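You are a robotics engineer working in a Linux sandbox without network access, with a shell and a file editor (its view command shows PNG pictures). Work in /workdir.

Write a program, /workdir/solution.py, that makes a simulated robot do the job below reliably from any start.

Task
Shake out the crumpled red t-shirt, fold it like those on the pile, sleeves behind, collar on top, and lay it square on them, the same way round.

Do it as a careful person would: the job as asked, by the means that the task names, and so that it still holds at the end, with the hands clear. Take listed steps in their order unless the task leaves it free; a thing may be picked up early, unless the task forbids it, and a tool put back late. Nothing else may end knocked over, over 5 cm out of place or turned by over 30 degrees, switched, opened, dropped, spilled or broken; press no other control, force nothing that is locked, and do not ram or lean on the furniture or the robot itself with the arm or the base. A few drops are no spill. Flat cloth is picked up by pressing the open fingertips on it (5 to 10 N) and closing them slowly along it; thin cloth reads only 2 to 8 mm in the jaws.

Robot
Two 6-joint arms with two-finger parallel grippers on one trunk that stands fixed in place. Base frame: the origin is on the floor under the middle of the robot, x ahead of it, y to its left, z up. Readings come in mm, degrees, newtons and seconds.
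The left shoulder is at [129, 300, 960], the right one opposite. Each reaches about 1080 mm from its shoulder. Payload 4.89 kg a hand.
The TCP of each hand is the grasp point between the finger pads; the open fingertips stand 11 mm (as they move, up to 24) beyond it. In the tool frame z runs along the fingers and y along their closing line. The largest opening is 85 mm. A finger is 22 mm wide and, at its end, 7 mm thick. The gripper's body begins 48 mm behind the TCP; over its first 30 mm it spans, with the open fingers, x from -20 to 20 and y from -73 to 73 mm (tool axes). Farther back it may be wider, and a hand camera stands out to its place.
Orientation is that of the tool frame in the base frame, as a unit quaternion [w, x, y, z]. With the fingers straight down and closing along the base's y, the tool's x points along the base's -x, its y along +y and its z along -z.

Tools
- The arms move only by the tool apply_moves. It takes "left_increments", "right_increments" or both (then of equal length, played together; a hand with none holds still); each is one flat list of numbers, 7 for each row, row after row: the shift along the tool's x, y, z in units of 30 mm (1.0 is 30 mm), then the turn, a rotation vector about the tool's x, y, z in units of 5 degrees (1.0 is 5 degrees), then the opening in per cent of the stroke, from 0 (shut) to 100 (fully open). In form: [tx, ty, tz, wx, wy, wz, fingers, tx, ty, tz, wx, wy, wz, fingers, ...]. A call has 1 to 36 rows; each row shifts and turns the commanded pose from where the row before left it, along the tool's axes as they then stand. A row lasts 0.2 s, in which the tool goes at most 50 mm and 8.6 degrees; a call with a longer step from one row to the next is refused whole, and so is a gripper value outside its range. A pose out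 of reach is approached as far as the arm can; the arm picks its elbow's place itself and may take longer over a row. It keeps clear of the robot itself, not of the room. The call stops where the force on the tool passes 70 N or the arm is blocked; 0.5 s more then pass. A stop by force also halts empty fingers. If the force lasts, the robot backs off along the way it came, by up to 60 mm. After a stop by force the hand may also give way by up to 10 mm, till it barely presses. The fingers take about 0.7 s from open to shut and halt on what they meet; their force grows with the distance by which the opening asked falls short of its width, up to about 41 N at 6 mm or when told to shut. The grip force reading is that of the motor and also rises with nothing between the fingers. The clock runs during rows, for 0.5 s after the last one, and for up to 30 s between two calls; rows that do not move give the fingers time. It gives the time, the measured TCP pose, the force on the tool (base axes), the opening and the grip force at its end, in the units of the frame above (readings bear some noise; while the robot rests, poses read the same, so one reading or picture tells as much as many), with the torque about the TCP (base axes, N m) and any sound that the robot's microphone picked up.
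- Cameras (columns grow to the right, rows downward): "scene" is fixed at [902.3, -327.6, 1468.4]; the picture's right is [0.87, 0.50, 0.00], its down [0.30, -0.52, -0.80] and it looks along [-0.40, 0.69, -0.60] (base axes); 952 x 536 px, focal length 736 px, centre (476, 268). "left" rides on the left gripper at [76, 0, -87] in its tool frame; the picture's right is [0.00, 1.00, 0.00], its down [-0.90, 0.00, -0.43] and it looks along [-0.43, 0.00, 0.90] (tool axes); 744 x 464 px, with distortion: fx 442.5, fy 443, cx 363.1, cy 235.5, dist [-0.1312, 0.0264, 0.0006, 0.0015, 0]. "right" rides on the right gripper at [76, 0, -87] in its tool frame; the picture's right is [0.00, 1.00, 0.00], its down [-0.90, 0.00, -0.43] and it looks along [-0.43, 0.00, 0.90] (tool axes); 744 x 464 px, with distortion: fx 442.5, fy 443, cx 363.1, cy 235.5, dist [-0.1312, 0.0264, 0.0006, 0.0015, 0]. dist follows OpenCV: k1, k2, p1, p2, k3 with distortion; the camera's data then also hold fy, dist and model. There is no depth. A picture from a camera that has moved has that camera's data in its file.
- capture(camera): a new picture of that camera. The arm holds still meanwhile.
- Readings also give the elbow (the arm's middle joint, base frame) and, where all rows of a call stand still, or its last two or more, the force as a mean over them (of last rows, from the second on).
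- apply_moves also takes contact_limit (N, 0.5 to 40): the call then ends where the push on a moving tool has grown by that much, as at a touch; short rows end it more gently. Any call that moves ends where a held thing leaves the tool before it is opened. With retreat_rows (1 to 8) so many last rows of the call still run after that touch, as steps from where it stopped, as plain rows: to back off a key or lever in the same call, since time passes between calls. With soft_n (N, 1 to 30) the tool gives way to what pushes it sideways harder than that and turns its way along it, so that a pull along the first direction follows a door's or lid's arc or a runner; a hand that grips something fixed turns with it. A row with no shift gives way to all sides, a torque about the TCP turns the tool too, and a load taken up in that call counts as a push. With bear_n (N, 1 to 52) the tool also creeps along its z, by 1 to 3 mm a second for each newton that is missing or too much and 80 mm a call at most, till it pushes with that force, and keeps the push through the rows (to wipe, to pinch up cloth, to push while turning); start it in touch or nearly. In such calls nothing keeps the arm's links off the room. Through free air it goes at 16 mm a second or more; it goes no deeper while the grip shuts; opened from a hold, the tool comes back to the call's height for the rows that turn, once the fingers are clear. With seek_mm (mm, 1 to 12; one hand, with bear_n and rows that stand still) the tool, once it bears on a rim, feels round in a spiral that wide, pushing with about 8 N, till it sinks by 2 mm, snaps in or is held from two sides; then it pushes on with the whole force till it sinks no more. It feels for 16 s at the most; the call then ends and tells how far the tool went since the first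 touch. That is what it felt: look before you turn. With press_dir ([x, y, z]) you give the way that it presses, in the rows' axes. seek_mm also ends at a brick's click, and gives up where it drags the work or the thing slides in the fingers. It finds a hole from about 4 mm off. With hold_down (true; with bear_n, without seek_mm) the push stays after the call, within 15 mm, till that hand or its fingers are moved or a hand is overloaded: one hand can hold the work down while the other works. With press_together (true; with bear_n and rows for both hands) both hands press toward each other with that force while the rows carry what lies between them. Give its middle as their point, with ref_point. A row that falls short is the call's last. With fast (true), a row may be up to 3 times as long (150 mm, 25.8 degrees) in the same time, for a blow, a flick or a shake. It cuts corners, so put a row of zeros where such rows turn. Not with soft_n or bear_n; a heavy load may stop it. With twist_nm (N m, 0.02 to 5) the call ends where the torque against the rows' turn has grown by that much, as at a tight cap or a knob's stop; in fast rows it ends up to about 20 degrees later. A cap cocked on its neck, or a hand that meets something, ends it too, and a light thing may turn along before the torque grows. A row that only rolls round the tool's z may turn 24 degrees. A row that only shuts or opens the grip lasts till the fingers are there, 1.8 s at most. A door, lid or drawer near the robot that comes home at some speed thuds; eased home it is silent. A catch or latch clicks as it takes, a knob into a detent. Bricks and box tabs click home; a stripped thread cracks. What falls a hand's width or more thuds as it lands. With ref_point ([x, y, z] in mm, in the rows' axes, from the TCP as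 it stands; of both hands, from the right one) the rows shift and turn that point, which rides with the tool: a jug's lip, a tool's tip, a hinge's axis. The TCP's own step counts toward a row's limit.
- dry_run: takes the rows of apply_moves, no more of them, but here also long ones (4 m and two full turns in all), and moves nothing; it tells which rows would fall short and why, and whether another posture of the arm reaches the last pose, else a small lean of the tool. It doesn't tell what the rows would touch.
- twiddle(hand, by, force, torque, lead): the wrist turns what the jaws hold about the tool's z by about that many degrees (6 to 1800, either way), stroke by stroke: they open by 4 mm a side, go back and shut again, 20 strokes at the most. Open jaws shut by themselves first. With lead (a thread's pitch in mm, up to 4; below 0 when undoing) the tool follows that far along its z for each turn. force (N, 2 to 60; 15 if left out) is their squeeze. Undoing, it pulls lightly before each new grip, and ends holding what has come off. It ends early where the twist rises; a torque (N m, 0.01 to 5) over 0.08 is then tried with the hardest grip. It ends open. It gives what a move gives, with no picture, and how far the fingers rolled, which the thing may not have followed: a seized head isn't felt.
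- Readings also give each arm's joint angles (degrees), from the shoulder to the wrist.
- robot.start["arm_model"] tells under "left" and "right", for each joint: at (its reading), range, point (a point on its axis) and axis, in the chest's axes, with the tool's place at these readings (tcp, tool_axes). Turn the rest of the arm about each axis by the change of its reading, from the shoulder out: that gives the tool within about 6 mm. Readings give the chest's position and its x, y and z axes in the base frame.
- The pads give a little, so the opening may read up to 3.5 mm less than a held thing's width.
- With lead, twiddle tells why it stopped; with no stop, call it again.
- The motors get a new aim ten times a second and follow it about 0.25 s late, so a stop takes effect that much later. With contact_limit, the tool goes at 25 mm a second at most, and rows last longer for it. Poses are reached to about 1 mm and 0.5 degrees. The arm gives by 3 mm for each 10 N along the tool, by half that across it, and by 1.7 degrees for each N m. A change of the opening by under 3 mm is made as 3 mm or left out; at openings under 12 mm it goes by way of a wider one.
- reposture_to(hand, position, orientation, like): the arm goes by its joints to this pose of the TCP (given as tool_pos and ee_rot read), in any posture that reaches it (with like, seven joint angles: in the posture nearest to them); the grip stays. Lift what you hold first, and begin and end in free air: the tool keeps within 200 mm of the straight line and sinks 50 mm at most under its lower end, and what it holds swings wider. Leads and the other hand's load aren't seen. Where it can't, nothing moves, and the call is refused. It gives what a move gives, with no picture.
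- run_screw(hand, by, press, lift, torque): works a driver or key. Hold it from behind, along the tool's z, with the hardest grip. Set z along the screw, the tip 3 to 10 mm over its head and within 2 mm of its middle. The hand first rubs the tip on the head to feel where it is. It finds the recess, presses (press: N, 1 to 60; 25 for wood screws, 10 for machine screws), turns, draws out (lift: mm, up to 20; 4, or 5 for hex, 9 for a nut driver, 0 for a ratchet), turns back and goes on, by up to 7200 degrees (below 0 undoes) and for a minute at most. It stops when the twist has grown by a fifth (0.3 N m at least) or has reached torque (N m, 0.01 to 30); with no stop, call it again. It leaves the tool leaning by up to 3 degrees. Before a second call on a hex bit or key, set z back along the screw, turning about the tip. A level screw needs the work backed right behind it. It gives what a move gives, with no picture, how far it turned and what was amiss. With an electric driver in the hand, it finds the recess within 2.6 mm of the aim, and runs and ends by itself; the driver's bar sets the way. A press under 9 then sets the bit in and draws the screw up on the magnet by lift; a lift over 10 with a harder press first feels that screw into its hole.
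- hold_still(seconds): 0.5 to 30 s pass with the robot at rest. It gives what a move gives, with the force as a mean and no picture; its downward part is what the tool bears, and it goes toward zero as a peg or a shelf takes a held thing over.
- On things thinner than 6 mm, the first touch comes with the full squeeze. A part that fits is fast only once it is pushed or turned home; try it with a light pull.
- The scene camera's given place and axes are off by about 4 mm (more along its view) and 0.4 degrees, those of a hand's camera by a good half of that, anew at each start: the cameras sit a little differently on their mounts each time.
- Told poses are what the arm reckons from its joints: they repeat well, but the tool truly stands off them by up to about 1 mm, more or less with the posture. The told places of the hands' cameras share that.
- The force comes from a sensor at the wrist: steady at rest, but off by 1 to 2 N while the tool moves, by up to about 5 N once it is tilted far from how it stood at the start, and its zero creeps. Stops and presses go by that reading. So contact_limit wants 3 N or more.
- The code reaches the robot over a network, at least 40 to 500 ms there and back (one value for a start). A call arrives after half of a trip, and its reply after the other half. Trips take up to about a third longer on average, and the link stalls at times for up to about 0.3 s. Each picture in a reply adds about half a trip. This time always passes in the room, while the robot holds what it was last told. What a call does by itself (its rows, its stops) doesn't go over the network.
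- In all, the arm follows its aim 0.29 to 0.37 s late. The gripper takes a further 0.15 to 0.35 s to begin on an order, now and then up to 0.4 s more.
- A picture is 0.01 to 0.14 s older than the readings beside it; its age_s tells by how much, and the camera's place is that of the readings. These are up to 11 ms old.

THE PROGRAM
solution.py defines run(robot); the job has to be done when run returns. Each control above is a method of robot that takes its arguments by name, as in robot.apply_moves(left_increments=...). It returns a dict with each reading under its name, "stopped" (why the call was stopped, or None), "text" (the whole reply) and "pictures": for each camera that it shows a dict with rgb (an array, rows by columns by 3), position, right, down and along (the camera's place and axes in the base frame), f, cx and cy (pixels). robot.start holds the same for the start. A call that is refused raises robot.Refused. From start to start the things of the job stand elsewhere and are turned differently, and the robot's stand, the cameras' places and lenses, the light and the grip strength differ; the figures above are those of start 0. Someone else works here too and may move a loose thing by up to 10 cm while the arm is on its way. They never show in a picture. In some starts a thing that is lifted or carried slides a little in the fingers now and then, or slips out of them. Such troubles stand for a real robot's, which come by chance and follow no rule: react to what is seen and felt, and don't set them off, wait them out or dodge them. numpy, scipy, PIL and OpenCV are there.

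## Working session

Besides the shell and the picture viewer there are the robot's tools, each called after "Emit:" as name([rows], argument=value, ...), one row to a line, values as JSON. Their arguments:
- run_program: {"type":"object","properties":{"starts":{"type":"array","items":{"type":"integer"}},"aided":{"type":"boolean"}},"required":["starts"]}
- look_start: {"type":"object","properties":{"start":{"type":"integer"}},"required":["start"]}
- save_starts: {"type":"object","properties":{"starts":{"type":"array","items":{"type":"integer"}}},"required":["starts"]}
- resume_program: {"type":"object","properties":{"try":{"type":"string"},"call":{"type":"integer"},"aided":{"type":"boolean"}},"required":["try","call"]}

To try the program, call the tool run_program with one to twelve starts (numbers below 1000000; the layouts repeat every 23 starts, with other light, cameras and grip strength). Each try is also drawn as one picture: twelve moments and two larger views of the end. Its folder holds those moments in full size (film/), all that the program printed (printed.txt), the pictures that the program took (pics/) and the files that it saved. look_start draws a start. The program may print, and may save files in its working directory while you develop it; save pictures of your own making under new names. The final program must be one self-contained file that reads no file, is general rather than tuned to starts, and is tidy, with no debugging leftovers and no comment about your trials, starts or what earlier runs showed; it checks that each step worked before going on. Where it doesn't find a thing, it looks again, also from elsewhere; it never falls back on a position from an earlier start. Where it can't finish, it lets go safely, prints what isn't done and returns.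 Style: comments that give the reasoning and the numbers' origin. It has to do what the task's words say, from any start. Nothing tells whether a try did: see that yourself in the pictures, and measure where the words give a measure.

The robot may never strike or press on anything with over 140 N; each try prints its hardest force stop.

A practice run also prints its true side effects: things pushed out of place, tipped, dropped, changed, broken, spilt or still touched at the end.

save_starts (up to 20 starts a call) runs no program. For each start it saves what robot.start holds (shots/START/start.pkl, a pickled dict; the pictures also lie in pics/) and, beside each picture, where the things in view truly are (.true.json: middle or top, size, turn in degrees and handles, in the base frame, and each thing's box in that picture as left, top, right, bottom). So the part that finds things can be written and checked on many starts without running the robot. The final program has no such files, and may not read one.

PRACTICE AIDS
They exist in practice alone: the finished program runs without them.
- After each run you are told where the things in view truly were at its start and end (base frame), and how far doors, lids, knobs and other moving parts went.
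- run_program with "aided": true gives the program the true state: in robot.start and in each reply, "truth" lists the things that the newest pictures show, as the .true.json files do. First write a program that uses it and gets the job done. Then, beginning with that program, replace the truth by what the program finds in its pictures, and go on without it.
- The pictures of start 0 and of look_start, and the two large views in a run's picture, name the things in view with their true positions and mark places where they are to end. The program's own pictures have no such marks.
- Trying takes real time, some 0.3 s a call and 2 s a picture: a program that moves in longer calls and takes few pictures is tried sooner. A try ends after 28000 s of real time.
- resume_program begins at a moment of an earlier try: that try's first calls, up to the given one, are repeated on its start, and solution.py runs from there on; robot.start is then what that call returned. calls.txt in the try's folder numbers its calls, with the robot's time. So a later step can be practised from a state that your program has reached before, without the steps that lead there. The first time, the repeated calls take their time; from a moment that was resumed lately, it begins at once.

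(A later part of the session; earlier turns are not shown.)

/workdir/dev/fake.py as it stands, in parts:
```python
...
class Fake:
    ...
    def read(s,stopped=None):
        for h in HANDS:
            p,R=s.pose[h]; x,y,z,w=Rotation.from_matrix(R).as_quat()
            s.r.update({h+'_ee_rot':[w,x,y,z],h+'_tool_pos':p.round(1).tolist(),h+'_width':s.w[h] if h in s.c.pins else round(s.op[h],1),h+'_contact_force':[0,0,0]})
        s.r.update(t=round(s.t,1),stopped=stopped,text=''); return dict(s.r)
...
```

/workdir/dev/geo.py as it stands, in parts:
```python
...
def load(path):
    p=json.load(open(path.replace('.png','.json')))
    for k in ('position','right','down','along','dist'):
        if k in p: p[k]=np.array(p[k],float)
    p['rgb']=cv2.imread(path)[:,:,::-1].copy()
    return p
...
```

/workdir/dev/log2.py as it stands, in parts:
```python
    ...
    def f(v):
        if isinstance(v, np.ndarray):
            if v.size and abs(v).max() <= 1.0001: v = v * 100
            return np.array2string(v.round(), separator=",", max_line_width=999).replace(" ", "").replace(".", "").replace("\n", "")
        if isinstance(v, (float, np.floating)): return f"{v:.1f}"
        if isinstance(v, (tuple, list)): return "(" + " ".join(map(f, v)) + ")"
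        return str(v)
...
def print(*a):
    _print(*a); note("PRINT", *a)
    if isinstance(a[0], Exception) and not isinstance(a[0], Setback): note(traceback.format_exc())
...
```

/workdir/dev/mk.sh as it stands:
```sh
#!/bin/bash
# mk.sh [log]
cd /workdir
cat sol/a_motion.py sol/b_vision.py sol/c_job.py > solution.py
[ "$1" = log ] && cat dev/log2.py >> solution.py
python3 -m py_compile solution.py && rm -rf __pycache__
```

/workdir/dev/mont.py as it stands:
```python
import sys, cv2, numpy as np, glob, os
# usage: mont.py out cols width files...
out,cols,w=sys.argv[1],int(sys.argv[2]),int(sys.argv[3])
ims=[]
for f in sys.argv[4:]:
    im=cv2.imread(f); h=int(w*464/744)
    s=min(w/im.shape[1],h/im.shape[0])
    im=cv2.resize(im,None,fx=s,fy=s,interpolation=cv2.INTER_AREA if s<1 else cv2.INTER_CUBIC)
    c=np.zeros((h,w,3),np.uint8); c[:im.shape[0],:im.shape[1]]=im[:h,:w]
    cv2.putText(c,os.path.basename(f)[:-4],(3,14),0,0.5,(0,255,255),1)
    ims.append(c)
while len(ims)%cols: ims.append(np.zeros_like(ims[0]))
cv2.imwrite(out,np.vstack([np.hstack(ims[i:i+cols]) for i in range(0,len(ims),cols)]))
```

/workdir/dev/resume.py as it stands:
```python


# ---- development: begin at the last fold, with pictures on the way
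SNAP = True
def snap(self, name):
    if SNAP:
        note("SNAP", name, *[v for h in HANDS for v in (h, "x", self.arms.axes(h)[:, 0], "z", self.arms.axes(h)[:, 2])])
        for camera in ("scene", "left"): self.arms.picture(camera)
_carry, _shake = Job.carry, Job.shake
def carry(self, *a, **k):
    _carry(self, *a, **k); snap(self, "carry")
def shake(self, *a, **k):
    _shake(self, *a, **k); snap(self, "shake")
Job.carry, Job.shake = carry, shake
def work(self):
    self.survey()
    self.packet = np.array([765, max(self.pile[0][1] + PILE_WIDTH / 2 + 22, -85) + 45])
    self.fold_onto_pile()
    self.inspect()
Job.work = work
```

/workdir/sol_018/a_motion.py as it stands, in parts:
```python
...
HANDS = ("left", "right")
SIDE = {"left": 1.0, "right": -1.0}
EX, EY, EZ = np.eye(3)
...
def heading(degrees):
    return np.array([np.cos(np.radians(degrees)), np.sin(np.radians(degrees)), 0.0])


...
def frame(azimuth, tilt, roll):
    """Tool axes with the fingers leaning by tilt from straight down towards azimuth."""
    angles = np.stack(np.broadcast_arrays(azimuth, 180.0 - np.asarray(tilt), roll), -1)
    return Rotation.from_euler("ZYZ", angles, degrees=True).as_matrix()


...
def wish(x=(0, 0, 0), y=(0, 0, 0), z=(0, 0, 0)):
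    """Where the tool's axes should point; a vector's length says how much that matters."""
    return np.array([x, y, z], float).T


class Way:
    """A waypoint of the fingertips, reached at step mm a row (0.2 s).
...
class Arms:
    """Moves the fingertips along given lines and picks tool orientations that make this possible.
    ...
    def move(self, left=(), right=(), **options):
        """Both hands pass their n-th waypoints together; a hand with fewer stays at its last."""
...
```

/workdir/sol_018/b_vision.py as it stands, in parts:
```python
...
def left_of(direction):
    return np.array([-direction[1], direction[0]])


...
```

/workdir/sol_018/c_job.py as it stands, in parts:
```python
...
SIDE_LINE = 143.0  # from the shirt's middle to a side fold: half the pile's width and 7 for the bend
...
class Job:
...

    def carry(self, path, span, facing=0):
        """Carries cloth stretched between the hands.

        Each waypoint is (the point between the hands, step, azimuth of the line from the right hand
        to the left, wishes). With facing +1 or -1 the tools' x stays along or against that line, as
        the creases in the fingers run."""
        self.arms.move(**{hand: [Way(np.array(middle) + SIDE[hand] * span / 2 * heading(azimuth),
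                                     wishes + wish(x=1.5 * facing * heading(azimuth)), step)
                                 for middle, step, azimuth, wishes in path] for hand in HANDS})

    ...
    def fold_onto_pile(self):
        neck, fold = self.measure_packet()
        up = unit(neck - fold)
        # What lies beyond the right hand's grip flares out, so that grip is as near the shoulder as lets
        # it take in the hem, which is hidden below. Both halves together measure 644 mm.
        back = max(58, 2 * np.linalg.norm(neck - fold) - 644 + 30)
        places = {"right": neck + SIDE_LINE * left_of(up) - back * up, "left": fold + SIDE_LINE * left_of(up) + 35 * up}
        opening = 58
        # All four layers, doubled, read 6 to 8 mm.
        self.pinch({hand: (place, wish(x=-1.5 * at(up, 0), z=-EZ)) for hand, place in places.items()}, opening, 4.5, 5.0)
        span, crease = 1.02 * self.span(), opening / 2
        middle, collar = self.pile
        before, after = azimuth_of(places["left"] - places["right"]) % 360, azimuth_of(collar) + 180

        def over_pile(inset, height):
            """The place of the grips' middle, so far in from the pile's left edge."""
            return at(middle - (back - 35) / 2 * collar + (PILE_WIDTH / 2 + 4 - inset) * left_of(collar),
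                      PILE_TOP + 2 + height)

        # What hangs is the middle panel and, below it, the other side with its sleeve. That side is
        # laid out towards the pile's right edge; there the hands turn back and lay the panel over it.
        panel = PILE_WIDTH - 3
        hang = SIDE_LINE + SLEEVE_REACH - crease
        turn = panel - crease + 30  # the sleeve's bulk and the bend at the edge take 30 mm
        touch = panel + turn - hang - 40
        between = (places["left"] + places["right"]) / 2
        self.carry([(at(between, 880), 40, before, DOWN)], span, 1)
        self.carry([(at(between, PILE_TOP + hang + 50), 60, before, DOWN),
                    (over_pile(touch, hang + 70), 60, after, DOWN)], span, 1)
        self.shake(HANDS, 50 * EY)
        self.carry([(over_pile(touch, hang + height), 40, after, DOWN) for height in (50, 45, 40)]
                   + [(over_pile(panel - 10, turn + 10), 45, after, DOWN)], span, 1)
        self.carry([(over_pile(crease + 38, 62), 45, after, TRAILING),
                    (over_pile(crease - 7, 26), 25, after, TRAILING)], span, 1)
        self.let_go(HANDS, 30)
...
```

```bash
cd /workdir; ls runs | tail -3; ls runs/019_start38/pics | grep png | tr '\n' ' '; cut -c1-170 runs/019_start38/log.txt | grep -v "pic \|fit_line"
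```

```text
018_start41
018_start42
019_start38
069_left.png 070_right.png 072_left.png 073_right.png 081_scene.png 082_left.png 084_scene.png 085_left.png 087_scene.png 088_left.png 090_scene.png 091_left.png 093_scene.png 094_left.png 097_left.png 098_right.png [1 t=122.6 r=1369 n=7] survey/look L [651,300,1314] 85.2 [0,20,10] R [629,-202,1312] 85.2 [-0,-1,-1] 
     find_neckline (2.5 [1009,-327])
     find_pile ([841,-332] [100,-0])
[4 t=125.4 r=1375 n=2] fold_onto_pile/measure_packet/look L [651,160,1284] 85.2 [10,-10,-10] R [629,-303,1292] 85.2 [30,-50,-70] 
     find_neckline (2.7 [1009,-329])
     find_pile ([841,-333] [100,-0])
     find_neckline (2.7 [751,-55])
     measure_packet ([752,-55] [762,288])
[7 t=129.5 r=1386 n=11] fold_onto_pile/pinch L [904,249,780] 58.5 [-30,60,10] R [895,10,779] 57.9 [-20,-40,-50] 
[8 t=131.5 r=1402 n=7] fold_onto_pile/pinch L [904,249,780] 58.5 [20,30,-30] R [895,10,767] 58.5 [0,-1,2] stopped in row 7 (right hand): the force on the tool changed by 
[9 t=133.8 r=1421 n=7] fold_onto_pile/pinch L [904,249,764] 58.5 [-0,0,2] R [895,10,767] 57.9 [40,-50,90] stopped in row 7 (left hand): the force on the tool changed by a
[10 t=140.1 r=1509 n=4] fold_onto_pile/pinch L [905,249,769] 7.2 [-0,1,8] R [895,10,771] 6.0 [0,0,6] 
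[11 t=142.7 r=1541 n=4] fold_onto_pile/carry/carry L [904,252,903] 6.9 [-0,-1,-1] R [888,8,902] 5.1 [-10,20,-30] 
SNAP carry left x [7,100,-0] z [0,-0,-100] right x [3,100,9] z [33,7,-94]
[14 t=147.6 r=1606 n=18] fold_onto_pile/carry/carry L [695,-202,1337] 6.0 [3,0,-2] R [928,-236,1337] 4.8 [-5,-0,1] 
SNAP carry left x [-92,9,-38] z [20,-74,-64] right x [-82,42,-38] z [56,52,-64]
[17 t=150.2 r=1640 n=8] fold_onto_pile/shake/shake L [696,-201,1336] 6.0 [3,1,-1] R [928,-236,1337] 4.8 [-4,-0,-1] 
SNAP shake left x [-92,9,-38] z [20,-74,-64] right x [-82,42,-38] z [56,52,-64]
[20 t=153.8 r=1688 n=12] fold_onto_pile/carry/carry L [690,-429,1070] 6.0 [2,0,-1] R [935,-460,1084] 4.8 [-2,0,-0] 
SNAP carry left x [-93,-27,-24] z [34,-88,-34] right x [-97,7,-24] z [25,23,-94]
[23 t=157.4 r=1744 n=12] fold_onto_pile/carry/carry L [701,-193,819] 5.1 [1,1,0] R [937,-206,828] 4.8 [-1,-2,0] 
SNAP carry left x [-100,-1,-0] z [1,-87,-50] right x [-96,-26,-13] z [24,-44,-87]
[26 t=160.4 r=1783 n=5] fold_onto_pile/let_go L [700,-141,882] 30.0 [0,10,-50] R [922,-180,906] 29.7 [-20,-30,-40] 
[27 t=163.7 r=1788 n=6] inspect/look L [689,68,1223] 85.2 [-10,20,-10] R [649,-334,1254] 85.2 [20,-60,-40] 
     find_neckline (2.3 [1024,-345])
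PRINT The shirt lies folded on the pile.
```

```bash
cd /workdir; d=runs/019_start38/pics; python3 dev/mont.py out/m.png 3 640 $d/081_scene.png $d/084_scene.png $d/087_scene.png $d/082_left.png $d/085_left.png $d/088_left.png $d/090_scene.png $d/093_scene.png $d/098_right.png $d/091_left.png $d/094_left.png $d/097_left.png
```

```text
(no output)
```

View /workdir/out/m.png

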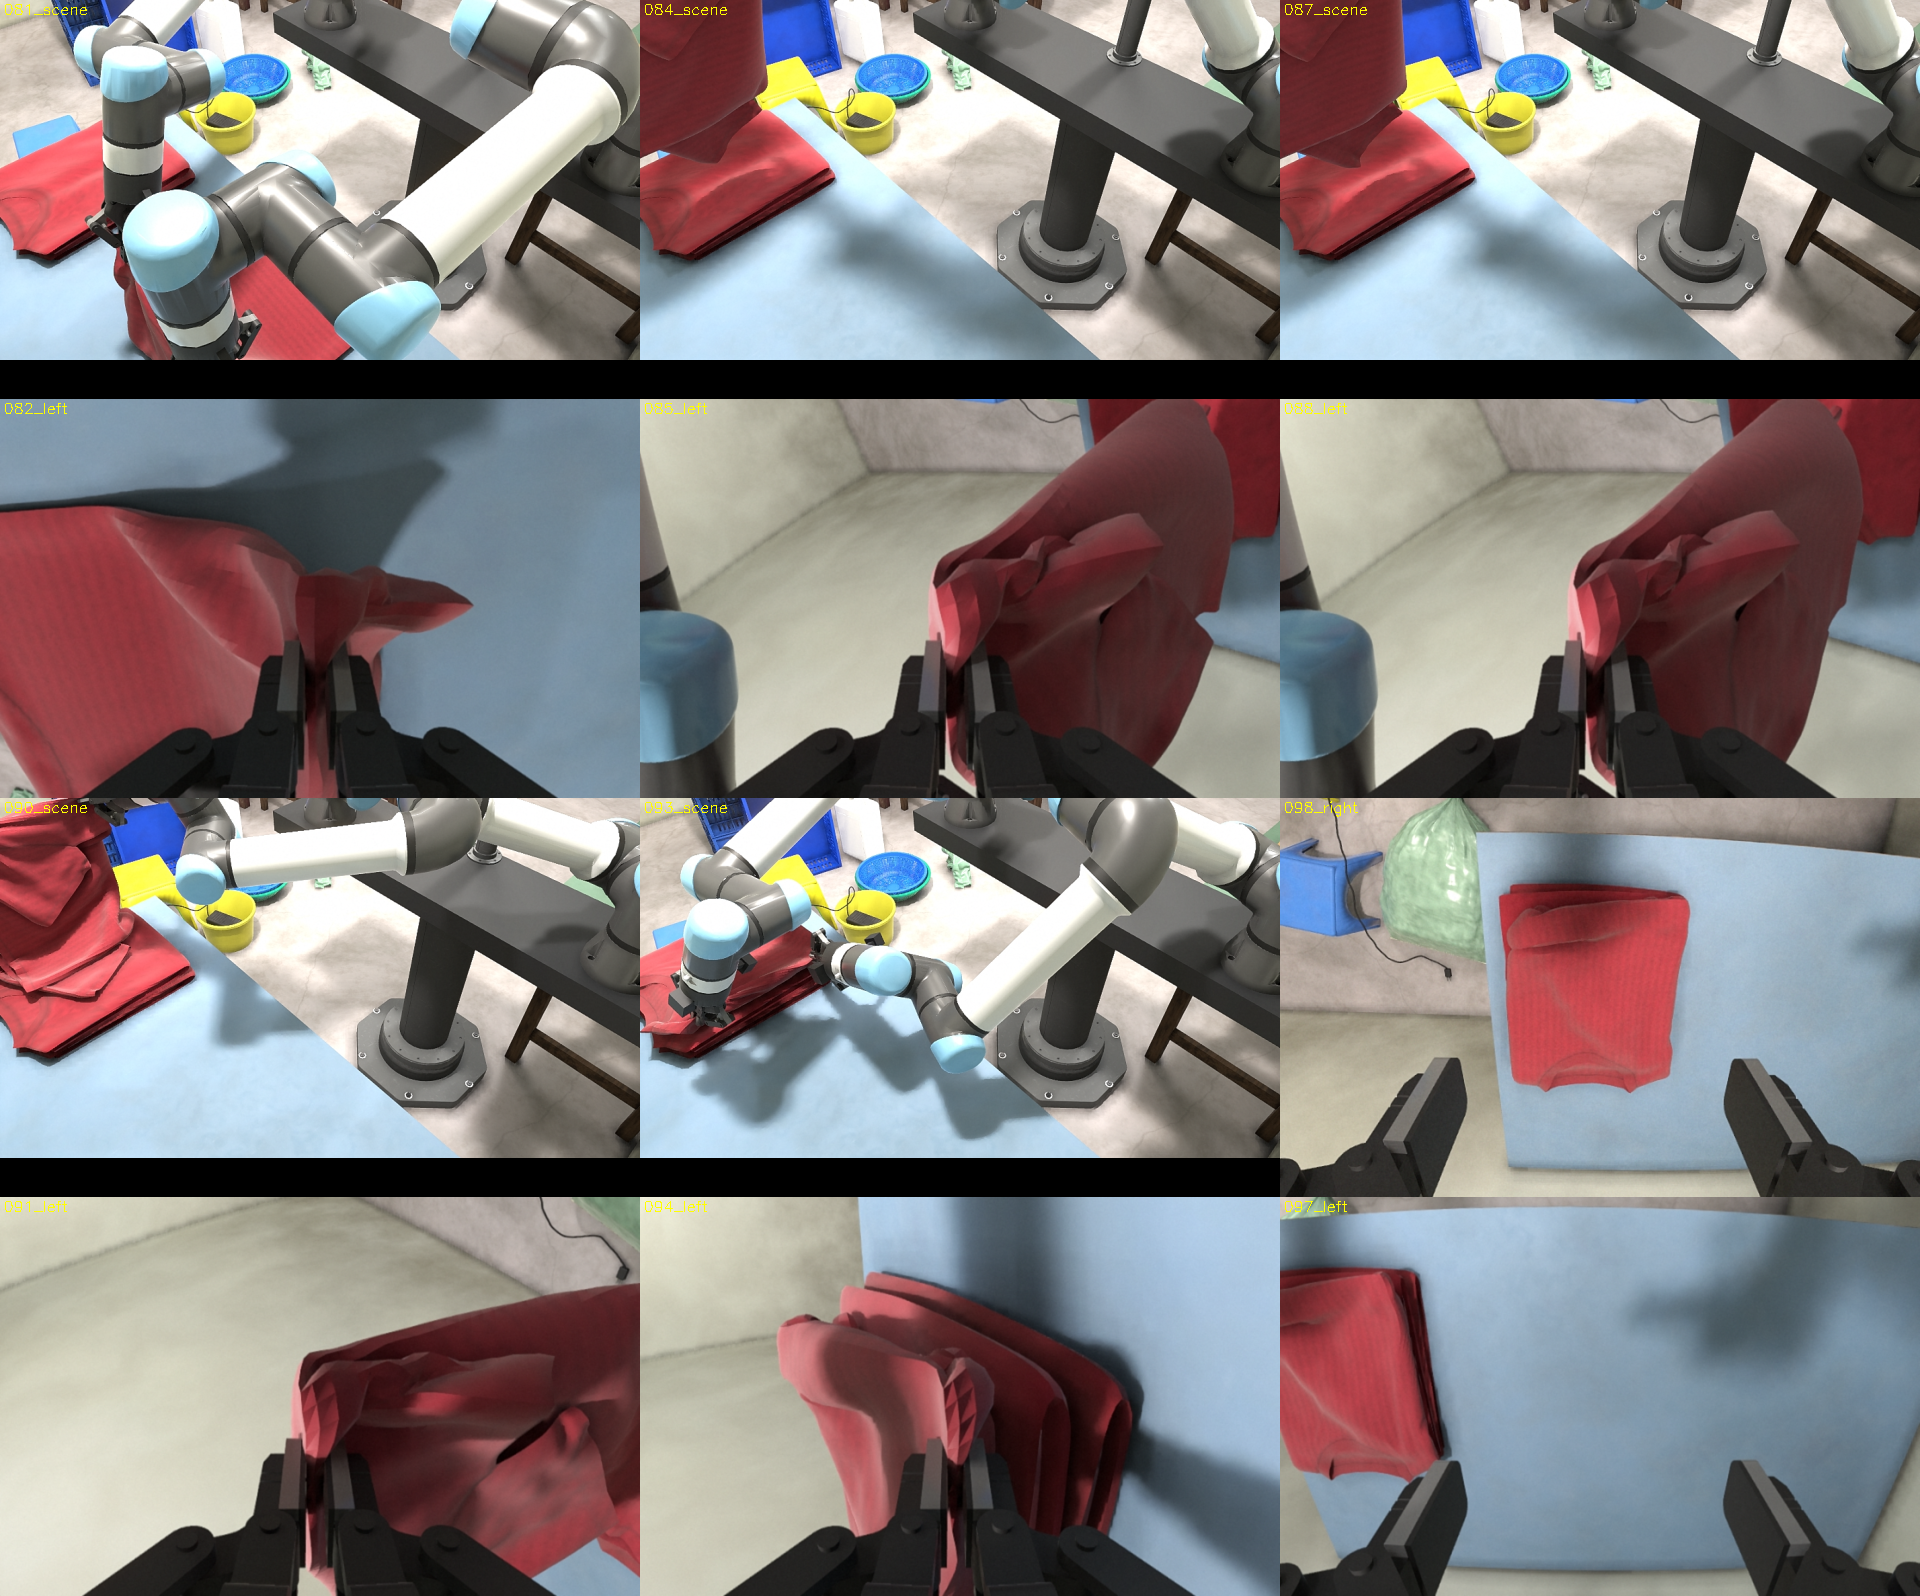

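```bash
cd /workdir; sed -n 1,200p dev/fake.py | cut -c1-170 | head -120
```

```text
"""Offline stand-in: kinematic arms, one-layer projective-dynamics cloth without self-collision, crude renderer."""
import numpy as np, cv2, json, pickle, sys, os, time
import scipy.sparse as sp
from scipy.spatial import Delaunay
from scipy.spatial.transform import Rotation
ROOT=os.path.dirname(os.path.dirname(os.path.abspath(__file__)))
sys.path.insert(0,ROOT+'/dev'); import geo
M={}; exec(open(ROOT+'/sol/a_motion.py').read(),M)
HANDS=('left','right')
HALF=np.array(json.load(open(ROOT+'/dev/half.json')),float)   # (across, up) from hem middle round to the back of the neck
def mesh(h=24):
    poly=np.vstack([HALF,(HALF*[-1,1])[-2:0:-1]])
    B=[]
    for a,b in zip(poly,np.roll(poly,-1,0)):
        n=max(1,round(np.linalg.norm(b-a)/h)); B+=[a+(b-a)*k/n for k in range(n)]
    P=poly.astype(np.float32)
    I=[(x+(h/2 if j%2 else 0),y) for j,y in enumerate(np.arange(0,760,h*.866)) for x in np.arange(-20*h,20*h,h)]
    I=[p for p in I if cv2.pointPolygonTest(P,(float(p[0]),float(p[1])),True)>h*.55]
    U=np.array(B+I); T=Delaunay(U).simplices
    T=np.array([t for t in T if cv2.pointPolygonTest(P,tuple(map(float,U[t].mean(0))),True)>1])
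    return U,T
class Cloth:
    h=0.00666
    def __init__(s):
        s.U,s.T=mesh(); n=s.n=len(s.U)
        ed={}
        for t in s.T:
            for k in range(3): ed.setdefault(tuple(sorted((t[k],t[(k+1)%3]))),[]).append(t[(k+2)%3])
        E=np.array(list(ed)); m=len(E)
        s.C=sp.csr_matrix((np.tile([1.,-1.],m),E.ravel(),np.arange(0,2*m+1,2)),(m,n)); s.Ct=s.C.T.tocsr()
        s.L=np.linalg.norm(s.C@s.U,axis=1); s.k=45.
        rows=[]
        K=np.zeros((n,n))
        for (a,b),o in ed.items():
            if len(o)==2:
                ix=[a,b,*o]; w=np.linalg.svd(np.c_[s.U[ix]-s.U[a],np.ones(4)].T)[2][-1]
                K[np.ix_(ix,ix)]+=np.outer(w,w)*0.12
        s.K=K+s.k*(s.Ct@s.C).toarray(); s.Ks=sp.csr_matrix(s.K)
        s.X=np.c_[s.U,np.zeros(n)]; s.V=np.zeros((n,3)); s.pins={}; s.factor(); s.xi=np.zeros((n,3))
    def factor(s):
        s.pw=np.zeros(s.n)
        for ix,_ in s.pins.values(): s.pw[ix]=2000
        s.Ai=np.linalg.inv(np.eye(s.n)+s.K+np.diag(s.pw)).astype(np.float32)
    def step(s,targets,ground):
        h=s.h; X=s.X
        v=(s.V+[0,0,-9810*h])*(1-h*1.5)*h
        Pn=np.zeros_like(X)
        for k,(ix,_) in s.pins.items(): Pn[ix]=targets[k]-X[ix]
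        gap=X[:,2]-ground(X); c=(gap<12)&(gap>-45)&(s.pw==0); gp=np.maximum(gap[c],-2)
        b0=v-s.Ks@X+s.pw[:,None]*Pn; d=v.copy(); d[c,2]=np.maximum(d[c,2],-gp)
        xi=s.xi; xi[~c]=0
        for it in range(10):
            e=s.C@(X+d); l=np.sqrt((e*e).sum(1)+1e-9); e*=(s.k*np.where(l>s.L,s.L,l+.04*(s.L-l))/l)[:,None]
            b=b0+s.Ct@e
            d=(s.Ai@(b+xi).astype(np.float32)).astype(float)
            if c.any():
                q=xi[c]; dc=d[c]
                q[:,2]=np.maximum(0,q[:,2]-1.6*(dc[:,2]+gp))
                q[:,:2]-=2.0*dc[:,:2]; t=np.sqrt((q[:,:2]**2).sum(1))+1e-9
                q[:,:2]*=np.minimum(1,2.5*q[:,2]/t)[:,None]; xi[c]=q
        s.X=X+d; s.V=d/h
class Fake:
    class Refused(Exception): pass
    def __init__(s,i,out,aided=True,slip=0,seed=0,mirror=False,shove=False,brk=0):
        s.brk=brk
        s.out=out; os.makedirs(out,exist_ok=True); s.rng=np.random.default_rng(seed*1000+i); s.slip=slip; s.aided=aided; s.shove=shove
        for f in os.listdir(out): os.remove(out+'/'+f)
        s.start=pickle.load(open(f'{ROOT}/shots/{i}/start.pkl','rb'))
        th={}
        for c in ('left','right','scene'):
            for t in json.load(open(f'{ROOT}/shots/{i}/pics/000_{c}.true.json'))['things']: th[t['name'],t['centre'][2]>760]=t
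        s.pile=np.array(th.get(('folded red t-shirt',True),{'centre':[851,-333 if i in(14,15,17,20) else -233,769]})['centre'],float); sh=[t for k,t in th.items() if k[0]
        s.ty=(s.pile[1]-167,s.pile[1]+1033); s.r={k:v for k,v in s.start.items() if k not in('pictures','arm_model')}; s.t=0; s.n=0
        s.pose={}; s.op={}
        for h in HANDS:
            w,x,y,z=s.r[h+'_ee_rot']; s.pose[h]=(np.array(s.r[h+'_tool_pos'],float),Rotation.from_quat([x,y,z,w]).as_matrix()); s.op[h]=85.
        s.cam={k:dict(v) for k,v in s.start['pictures'].items()}; s.rel={}; s.rays={}
        for k,p in s.cam.items():
            for a in('position','right','down','along'): p[a]=np.array(p[a],float)
            A=np.array([p['right'],p['down'],p['along']]).T
            H,W=p['rgb'].shape[:2]; uv=np.stack(np.meshgrid(np.arange(W),np.arange(H)),-1).astype(float)
            if 'dist' in p: p['dist']=np.array(p['dist'],float)
            s.rays[k]=(geo.rays(p,uv)@A).astype(np.float32)
            if k in HANDS: q,R=s.pose[k]; s.rel[k]=(R.T@(p['position']-q),R.T@A)
        c=s.c=Cloth(); s.w={h:0 for h in HANDS}
        # heap: the flat shirt wound round its middle, with the hem corner left flat
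        A=np.array(sh['own_corners'][0][:2]); cen=np.array(sh['centre'][:2]); bis=np.arctan2(*(cen-A)[::-1])+np.radians(51)
        sg=-1 if mirror else 1
        u=(c.U-[sg*HALF[1,0],0])*[-sg,1]; a=(u[:,0]+u[:,1])/2**.5; b=(u[:,0]-u[:,1])/2**.5*sg
        tri=lambda x,lo,hi:hi-np.abs((x-lo)%(2*(hi-lo))-(hi-lo))
        r=np.hypot(a,b); q=np.c_[np.where(a<190,a,tri(a,60,190)),tri(b,-190,70)]
        q[:,1]=np.where(a>70,q[:,1],b); dd=q-[125,-60]; rr=np.linalg.norm(dd,axis=1); q=np.where(((rr>105)&(r>75))[:,None],[125,-60]+dd*(105/np.maximum(rr,1))[:,None],q)
        Rz=np.array([[np.cos(bis),-np.sin(bis)],[np.sin(bis),np.cos(bis)]])
        c.X=np.c_[A+(q-[10,0])@Rz.T,742+np.clip(r-80,0,None)*.08]; s.sleep=True; s.warn=set()
        s.corner=[np.linalg.norm(c.U-p,axis=1).argmin() for p in ([sg*HALF[1,0],0],[-sg*HALF[1,0],0],[-sg*400,600],[sg*400,600],HALF[-1])]
        if aided: s.start['truth']=s.truth()
    def ideal(s,stage,mid):
        c=s.c; u,v=c.U.T; c.V[:]=0; z=np.full(c.n,742.)
        tip=s.pose['left'][0]+24*s.pose['left'][1][:,2]
        if stage==1:
            d=np.array([-.572,.821]); n=np.array([.821,.572]); q=c.U-[215,15]
            c.X=np.c_[tip[0]-np.where(q@n<0,-q@n*.75,q@n*.3),tip[1]-q@d*.9,z]
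        if stage==2:
            x=660+672-v; c.X=np.c_[np.minimum(x,1020),mid+u*.97,z]
        if stage==3: c.X=np.c_[np.minimum(890+u,1060),mid+325-v,z]
        if stage==4: c.X=np.c_[773+np.where(abs(u)>143,np.sign(u)*286-u,u),mid+325-v,z+3*(abs(u)<143)]
        if stage==5:
            n,d=mid; l=np.array([-d[1],d[0]]); back=672-v; back=np.where(back>355,710-back,back)
            c.X=np.c_[n-np.outer(back,d)+np.outer(u,l),z+3*(672-v<355)]
        if stage==6: c.X=np.c_[np.maximum(375+v,588),mid+u,z-np.maximum(213-v,0)]
        s.frozen=True
    def truth(s):
        P=s.c.X[s.corner].round().tolist()
        return [dict(name='red t-shirt',centre=s.c.X.mean(0).round().tolist(),own_corners=P[:4],neck=P[4],lies_open=0),dict(name='folded red t-shirt',centre=s.pile.tolist
    def ground(s,X):
        g=np.where((X[:,0]>590)&(X[:,1]>s.ty[0]),742.,0)
        return np.where((abs(X[:,0]-s.pile[0]+8)<178)&(abs(X[:,1]-s.pile[1])<143),781.,g)
    def sim(s,new,dt):
        c=s.c; n=max(1,round(dt/c.h)); old=dict(s.pose); s.t+=dt
        for k in range(n):
```

```bash
cd /workdir; cat > dev/t_last.py <<'E'
# plans the last fold without cloth and prints how the tools stand along it
import sys, numpy as np, pickle
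src=''.join(open(f'sol/{n}.py').read() for n in ('a_motion','b_vision','c_job')); M={}; exec(src,M); globals().update(M)
class R:
    class Refused(Exception): pass
    def __init__(s):
        s.start=pickle.load(open('shots/20/start.pkl','rb')); s.r=dict(s.start); s.rows=[]
    def apply_moves(s,**k):
        tr={}
        for h in HANDS:
            if h+'_increments' not in k: continue
            w,x,y,z=s.r[h+'_ee_rot']; A=Rotation.from_quat([x,y,z,w]).as_matrix(); p=np.array(s.r[h+'_tool_pos'],float); tr[h]=[]
            for row in np.reshape(k[h+'_increments'],(-1,7)):
                p=p+A@row[:3]*30; A=A@Rotation.from_rotvec(row[3:6]*5,degrees=True).as_matrix(); tr[h].append((p+24*A[:,2],A))
            q=Rotation.from_matrix(A).as_quat(); s.r[h+'_ee_rot']=[q[3],*q[:3]]; s.r[h+'_tool_pos']=p; s.r[h+'_width']=max(7,row[6]*.85)
        s.last=tr; s.r['stopped']='touch' if 'contact_limit' in k else None; return dict(s.r)
_plan=Arms.plan
def plan(self,hand,*a):
    r=_plan(self,hand,*a); self.f[hand]=max(f for _,_,f in r); return r
Arms.plan=plan; Arms.f={}
_carry=Job.carry
def carry(self,*a):
    _carry(self,*a); tr=self.arms.robot.last; out=''
    for h in HANDS:
        out+=f'  {h[0]} f{Arms.f[h]:.0f}'
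        for i in np.linspace(0,len(tr[h])-1,4).round().astype(int)[1:]:
            o=tr[h][i][0]-tr[HANDS[h=='left']][i][0]; o/=np.linalg.norm(o); x=tr[h][i][1][:,0]; x=x*np.sign(x@o)
            out+=f' [yaw{np.degrees(np.arctan2(np.cross(o,x)[2],o@x)):4.0f} up{np.degrees(np.arcsin(x[2])):4.0f} lean{np.degrees(np.arccos(-tr[h][i][1][2,2])):3.0f}]'
    print(len(tr['left']),out)
Job.carry=carry
for px,py in ((841,-333),(841,-233),(841,-133),(891,-283)):
    print('pile',px,py); j=Job(R()); j.front,j.back,j.wall=px-251,px+349,py+1033; j.pile=(np.array([px,py],float),np.array([1.,0])); j.lane=max(py+400,130); j.arms.clearance=j.clearance
    y=max(py+158,-85)+30; j.measure_packet=lambda:(np.array([752.,y]),np.array([762.,y+343]))
    j.arms.move(left=[Way((650,y+215,1260),3*frame(0,0,0))],right=[Way((630,min(py+30,y-215),1270),3*frame(0,0,0))])
    j.fold_onto_pile()
E
python3 dev/t_last.py
```

```text
pile 841 -333
4   l f0 [yaw  -2 up   0 lean  0] [yaw  -2 up   0 lean  0] [yaw  -2 up   0 lean  0]  r f0 [yaw  -1 up  -5 lean 10] [yaw  -0 up  -5 lean 15] [yaw  -0 up  -5 lean 20]
18   l f0 [yaw   5 up   0 lean 35] [yaw  -5 up -27 lean 40] [yaw  10 up -23 lean 50]  r f0 [yaw   8 up  -5 lean 45] [yaw   4 up   0 lean 50] [yaw -27 up  23 lean 50]
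12   l f0 [yaw  10 up  -4 lean 50] [yaw  10 up   0 lean 57] [yaw  16 up -14 lean 70]  r f0 [yaw -14 up  23 lean 43] [yaw -15 up  16 lean 33] [yaw  -4 up  14 lean 20]
12   l f0 [yaw   0 up   0 lean 60] [yaw  -2 up   0 lean 60] [yaw   0 up   0 lean 60]  r f0 [yaw   7 up   8 lean 27] [yaw  11 up   7 lean 30] [yaw  15 up   7 lean 30]
pile 841 -233
4   l f0 [yaw  -2 up   0 lean  0] [yaw  -2 up   0 lean  0] [yaw  -1 up   0 lean  0]  r f0 [yaw  -0 up  -5 lean 10] [yaw   0 up  -5 lean 15] [yaw   0 up  -5 lean 20]
16   l f0 [yaw   6 up   0 lean 30] [yaw   4 up -25 lean 34] [yaw  -4 up -19 lean 40]  r f0 [yaw   3 up -10 lean 40] [yaw   2 up   0 lean 50] [yaw -34 up  13 lean 60]
12   l f0 [yaw   6 up -10 lean 40] [yaw   2 up -10 lean 40] [yaw  -0 up -11 lean 50]  r f0 [yaw -20 up  12 lean 53] [yaw -13 up  14 lean 37] [yaw -12 up  10 lean 20]
12   l f0 [yaw  -1 up   0 lean 50] [yaw   2 up   0 lean 50] [yaw   5 up   0 lean 50]  r f0 [yaw  -1 up  14 lean 27] [yaw   4 up  14 lean 30] [yaw   7 up  14 lean 30]
pile 841 -133
4   l f0 [yaw  -2 up   0 lean  0] [yaw  -2 up   0 lean  0] [yaw  -2 up   0 lean  0]  r f0 [yaw   9 up -21 lean 30] [yaw   8 up -18 lean 30] [yaw   8 up -14 lean 30]
16   l f0 [yaw  -2 up   0 lean 30] [yaw  -3 up -23 lean 29] [yaw -15 up -21 lean 30]  r f0 [yaw  10 up -11 lean 50] [yaw   7 up   0 lean 70] [yaw -36 up   0 lean 70]
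12   l f0 [yaw   3 up  -2 lean 30] [yaw   3 up  -0 lean 30] [yaw  -1 up  -0 lean 30]  r f0 [yaw -23 up  20 lean 53] [yaw -18 up  14 lean 43] [yaw  -8 up  14 lean 30]
12   l f0 [yaw   4 up  -0 lean 47] [yaw   7 up  -0 lean 50] [yaw  11 up  -0 lean 50]  r f0 [yaw   4 up  15 lean 20] [yaw   9 up  19 lean 27] [yaw  14 up  21 lean 30]
pile 891 -283
4   l f0 [yaw  -2 up   0 lean  0] [yaw  -2 up   0 lean  0] [yaw  -2 up   0 lean  0]  r f0 [yaw  -1 up  -5 lean 10] [yaw  -0 up  -5 lean 15] [yaw  -0 up  -5 lean 20]
16   l f0 [yaw   5 up   0 lean 30] [yaw   0 up -27 lean 40] [yaw   2 up -33 lean 50]  r f0 [yaw   2 up -10 lean 40] [yaw   0 up  -0 lean 55] [yaw -40 up  14 lean 70]
13   l f0 [yaw   9 up -11 lean 50] [yaw  14 up -11 lean 50] [yaw  17 up -13 lean 60]  r f0 [yaw -29 up  25 lean 57] [yaw -21 up  26 lean 43] [yaw -18 up  21 lean 30]
12   l f0 [yaw   1 up  -4 lean 50] [yaw   2 up   0 lean 50] [yaw   5 up   0 lean 50]  r f0 [yaw  -6 up  18 lean 20] [yaw  -2 up  17 lean 20] [yaw   2 up  17 lean 20]
```

```bash
cd /workdir; python3 - <<'E'
p='sol/c_job.py'; s=open(p).read()
def rep(a,b,n=1):
    global s
    assert s.count(a)==n,(a,s.count(a)); s=s.replace(a,b)
rep('def carry(self, path, span, facing=0):','def carry(self, path, span, facing=0, slope=0):')
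rep('wishes + wish(x=1.5 * facing * heading(azimuth)), step)','wishes + wish(x=1.5 * facing * (heading(azimuth) + SIDE[hand] * slope * EZ)), step)')
rep('span, 1)','span, 3, 0.15)',4)
rep('+ SIDE_LINE * left_of(up) + 35 * up}','+ SIDE_LINE * left_of(up) + 25 * up}')
rep('(back - 35) / 2','(back - 25) / 2')
open(p,'w').write(s)
E
sed -i 's/def carry(self,\*a):/def carry(self,*a):/' dev/t_last.py; python3 dev/t_last.py
```

```text
pile 841 -333
4   l f0 [yaw  -2 up   0 lean  0] [yaw  -2 up   0 lean  0] [yaw  -1 up   0 lean  0]  r f0 [yaw  -1 up  -0 lean 10] [yaw  -1 up   3 lean 15] [yaw  -2 up   5 lean 20]
20   l f0 [yaw   9 up   9 lean 35] [yaw  -8 up -28 lean 30] [yaw  -0 up   0 lean 60]  r f0 [yaw   8 up  12 lean 55] [yaw  -2 up  17 lean 50] [yaw -16 up  26 lean 60]
12   l f0 [yaw   5 up  13 lean 60] [yaw   7 up   4 lean 60] [yaw  21 up   0 lean 70]  r f0 [yaw -14 up  21 lean 47] [yaw  -5 up  20 lean 33] [yaw  -4 up  14 lean 20]
12   l f0 [yaw   5 up   9 lean 60] [yaw   5 up  13 lean 60] [yaw   7 up  13 lean 60]  r f0 [yaw   7 up   8 lean 27] [yaw   2 up  12 lean 30] [yaw   2 up  14 lean 30]
pile 841 -233
4   l f0 [yaw  -1 up   0 lean  0] [yaw  -1 up   0 lean  0] [yaw  -1 up   0 lean  0]  r f0 [yaw  -0 up  -3 lean 10] [yaw  -1 up   1 lean 15] [yaw  -1 up   5 lean 20]
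18   l f0 [yaw   9 up   9 lean 35] [yaw -13 up -21 lean 30] [yaw   4 up  -0 lean 50]  r f0 [yaw   7 up   0 lean 50] [yaw   4 up  11 lean 50] [yaw -21 up  14 lean 70]
12   l f0 [yaw   2 up  -0 lean 50] [yaw   5 up   8 lean 50] [yaw   4 up  11 lean 50]  r f0 [yaw -14 up  20 lean 53] [yaw  -9 up  17 lean 37] [yaw   3 up  14 lean 20]
12   l f0 [yaw   2 up   4 lean 50] [yaw   1 up  -0 lean 50] [yaw   5 up  -0 lean 50]  r f0 [yaw  -1 up  14 lean 27] [yaw   4 up  14 lean 30] [yaw   7 up  14 lean 30]
pile 841 -133
5   l f0 [yaw  -2 up   6 lean  7] [yaw  -1 up   9 lean 10] [yaw  -1 up   9 lean 10]  r f0 [yaw   2 up -11 lean 24] [yaw   5 up   0 lean 30] [yaw   5 up   0 lean 30]
16   l f0 [yaw   0 up   7 lean 30] [yaw  -0 up  -4 lean 30] [yaw  -1 up -14 lean 30]  r f0 [yaw   5 up   0 lean 60] [yaw  10 up   7 lean 70] [yaw -30 up  14 lean 70]
12   l f0 [yaw   4 up  10 lean 40] [yaw  -0 up  10 lean 40] [yaw  -5 up  10 lean 40]  r f0 [yaw -16 up  16 lean 53] [yaw  -9 up  17 lean 43] [yaw  -8 up  14 lean 30]
12   l f0 [yaw  -2 up  11 lean 50] [yaw   1 up  11 lean 50] [yaw   5 up  11 lean 50]  r f0 [yaw   4 up  15 lean 20] [yaw   8 up  16 lean 20] [yaw  11 up  17 lean 20]
pile 891 -283
4   l f0 [yaw  -2 up   0 lean  0] [yaw  -2 up   0 lean  0] [yaw  -1 up   0 lean  0]  r f0 [yaw  -1 up  -0 lean 10] [yaw  -1 up   3 lean 15] [yaw  -2 up   5 lean 20]
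17   l f0 [yaw   8 up   7 lean 30] [yaw -16 up -19 lean 40] [yaw   9 up -11 lean 50]  r f0 [yaw  -1 up  -0 lean 50] [yaw  -1 up  13 lean 60] [yaw -34 up  28 lean 70]
12   l f0 [yaw   7 up   9 lean 60] [yaw   5 up  14 lean 67] [yaw  10 up   0 lean 70]  r f0 [yaw -19 up  26 lean 63] [yaw -16 up  21 lean 47] [yaw  -3 up  21 lean 30]
12   l f0 [yaw   6 up  13 lean 60] [yaw   4 up   4 lean 60] [yaw   4 up   0 lean 60]  r f0 [yaw   1 up  19 lean 26] [yaw   1 up  21 lean 30] [yaw   4 up  21 lean 30]
```

```bash
cd /workdir; dev/mk.sh log; cat dev/resume.py >> solution.py
```

```text
(no output)
```

Emit:
resume_program(try="018_start38", call=49)

```text
start 38: the program ran to its end; ended at 163 s after 29 calls; force stops 0; side effects: none; picture: runs/020_start38/film.png
truly, at the start (base frame, mm): red t-shirt middle [790.0, 128.0, 774.0], its own corners (two of the hem, then the upper outer ends) [[907.0, 37.0, 742.0], [906.0, 207.0, 742.0], [803.0, 110.0, 777.0], [740.0, 19.0, 790.0]], the middle of its top edge [797.0, 183.0, 802.0], 15% lying open; folded red t-shirt middle [851.0, -333.0, 769.0], turned -89.0 degrees
truly, at the end (base frame, mm): red t-shirt middle [830.0, -326.0, 795.0], its own corners (two of the hem, then the upper outer ends) [[958.0, -306.0, 781.0], [951.0, -353.0, 783.0], [887.0, -264.0, 780.0], [879.0, -369.0, 792.0]], the middle of its top edge [1015.0, -331.0, 781.0], 26% lying open
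The shirt lies folded on the pile.
```

```bash
cd /workdir; d=runs/020_start38/pics; grep "carry\|shake" runs/020_start38/log.txt | cut -c1-130; python3 dev/mont.py out/m.png 3 640 $d/084_scene.png $d/087_scene.png $d/090_scene.png $d/088_left.png $d/094_left.png $d/098_right.png
```

```text
[11 t=141.2 r=184 n=4] fold_onto_pile/carry/carry L [905,263,903] 6.9 [0,-1,-1] R [889,13,902] 5.1 [-60,-60,-50] 
SNAP carry left x [5,100,-0] z [0,-0,-100] right x [6,99,-9] z [33,-10,-94]
[14 t=147.0 r=259 n=19] fold_onto_pile/carry/carry L [692,-198,1334] 5.1 [2,1,-1] R [931,-240,1333] 4.8 [-3,-0,-1] 
SNAP carry left x [-100,1,-0] z [-1,-87,-50] right x [-87,25,-43] z [46,73,-50]
[17 t=149.7 r=286 n=8] fold_onto_pile/shake/shake L [692,-198,1334] 5.1 [2,1,-1] R [931,-239,1333] 4.8 [-3,0,-1] 
SNAP shake left x [-100,1,-0] z [-1,-87,-50] right x [-87,25,-43] z [46,73,-50]
[20 t=153.3 r=321 n=12] fold_onto_pile/carry/carry L [683,-431,1073] 5.1 [1,-0,-1] R [935,-458,1083] 4.8 [-2,-1,-1] 
SNAP carry left x [-93,-36,-0] z [31,-81,-50] right x [-97,7,-24] z [25,23,-94]
[23 t=156.9 r=365 n=12] fold_onto_pile/carry/carry L [691,-196,822] 4.8 [10,50,90] R [936,-204,828] 4.5 [-20,-70,30] 
SNAP carry left x [-97,-16,20] z [-0,-77,-64] right x [-97,-3,-25] z [24,-44,-87][ WARN:0@0.012] global loadsave.cpp:275 findDecoder imread_('runs/020_start38/pics/084_scene.png'): can't open/read file: check file path/integrity
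Traceback (most recent call last):
  File "/workdir/dev/mont.py", line 7, in <module>
    s=min(w/im.shape[1],h/im.shape[0])
            ^^^^^^^^
AttributeError: 'NoneType' object has no attribute 'shape'
```

View /workdir/out/m.png

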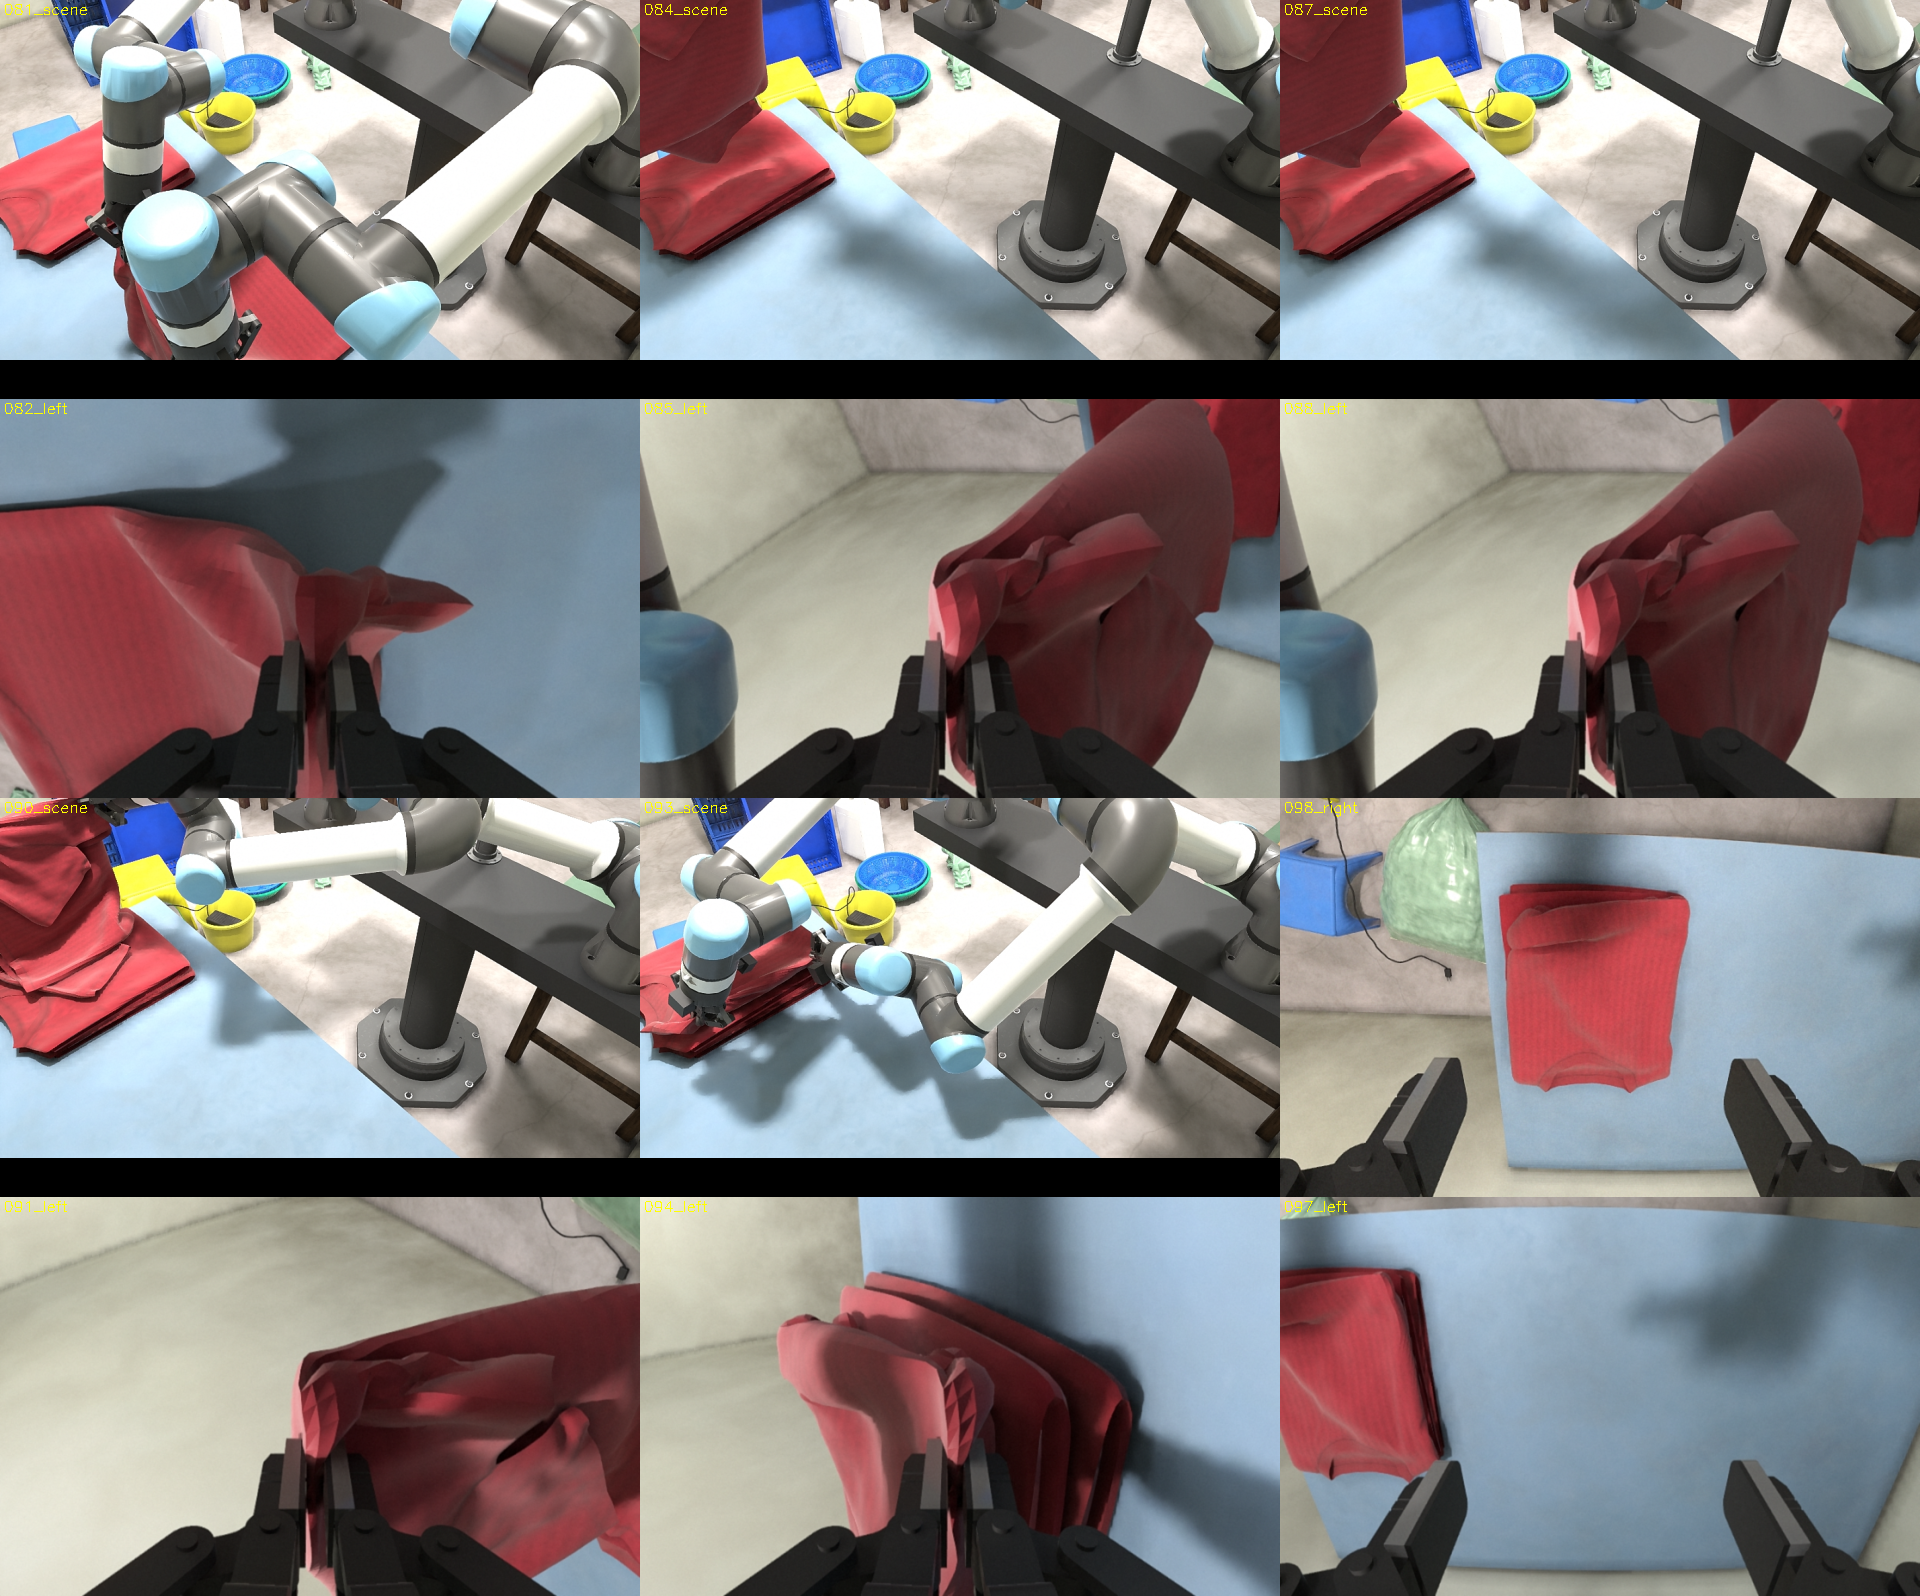

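```bash
cd /workdir; cat > dev/rs.sh <<'E'
#!/bin/bash
# rs.sh run -> out/m.png : hanging (scene,left), turning point (scene), final (right,left), ortho
d=runs/$1/pics; S=($(ls $d/*_scene.png)); L=($(ls $d/*_left.png)); n=${#L[@]}; m=${#S[@]}
rm -f out/m.png
python3 dev/mont.py out/m.png 3 600 ${S[$((m-3))]} ${S[$((m-2))]} ${L[$((n-4))]} ${L[$((n-2))]} ${L[$((n-1))]} $(ls $d/*_right.png | tail -1)
E
chmod +x dev/rs.sh; dev/rs.sh 020_start38
```

```text
(no output)
```

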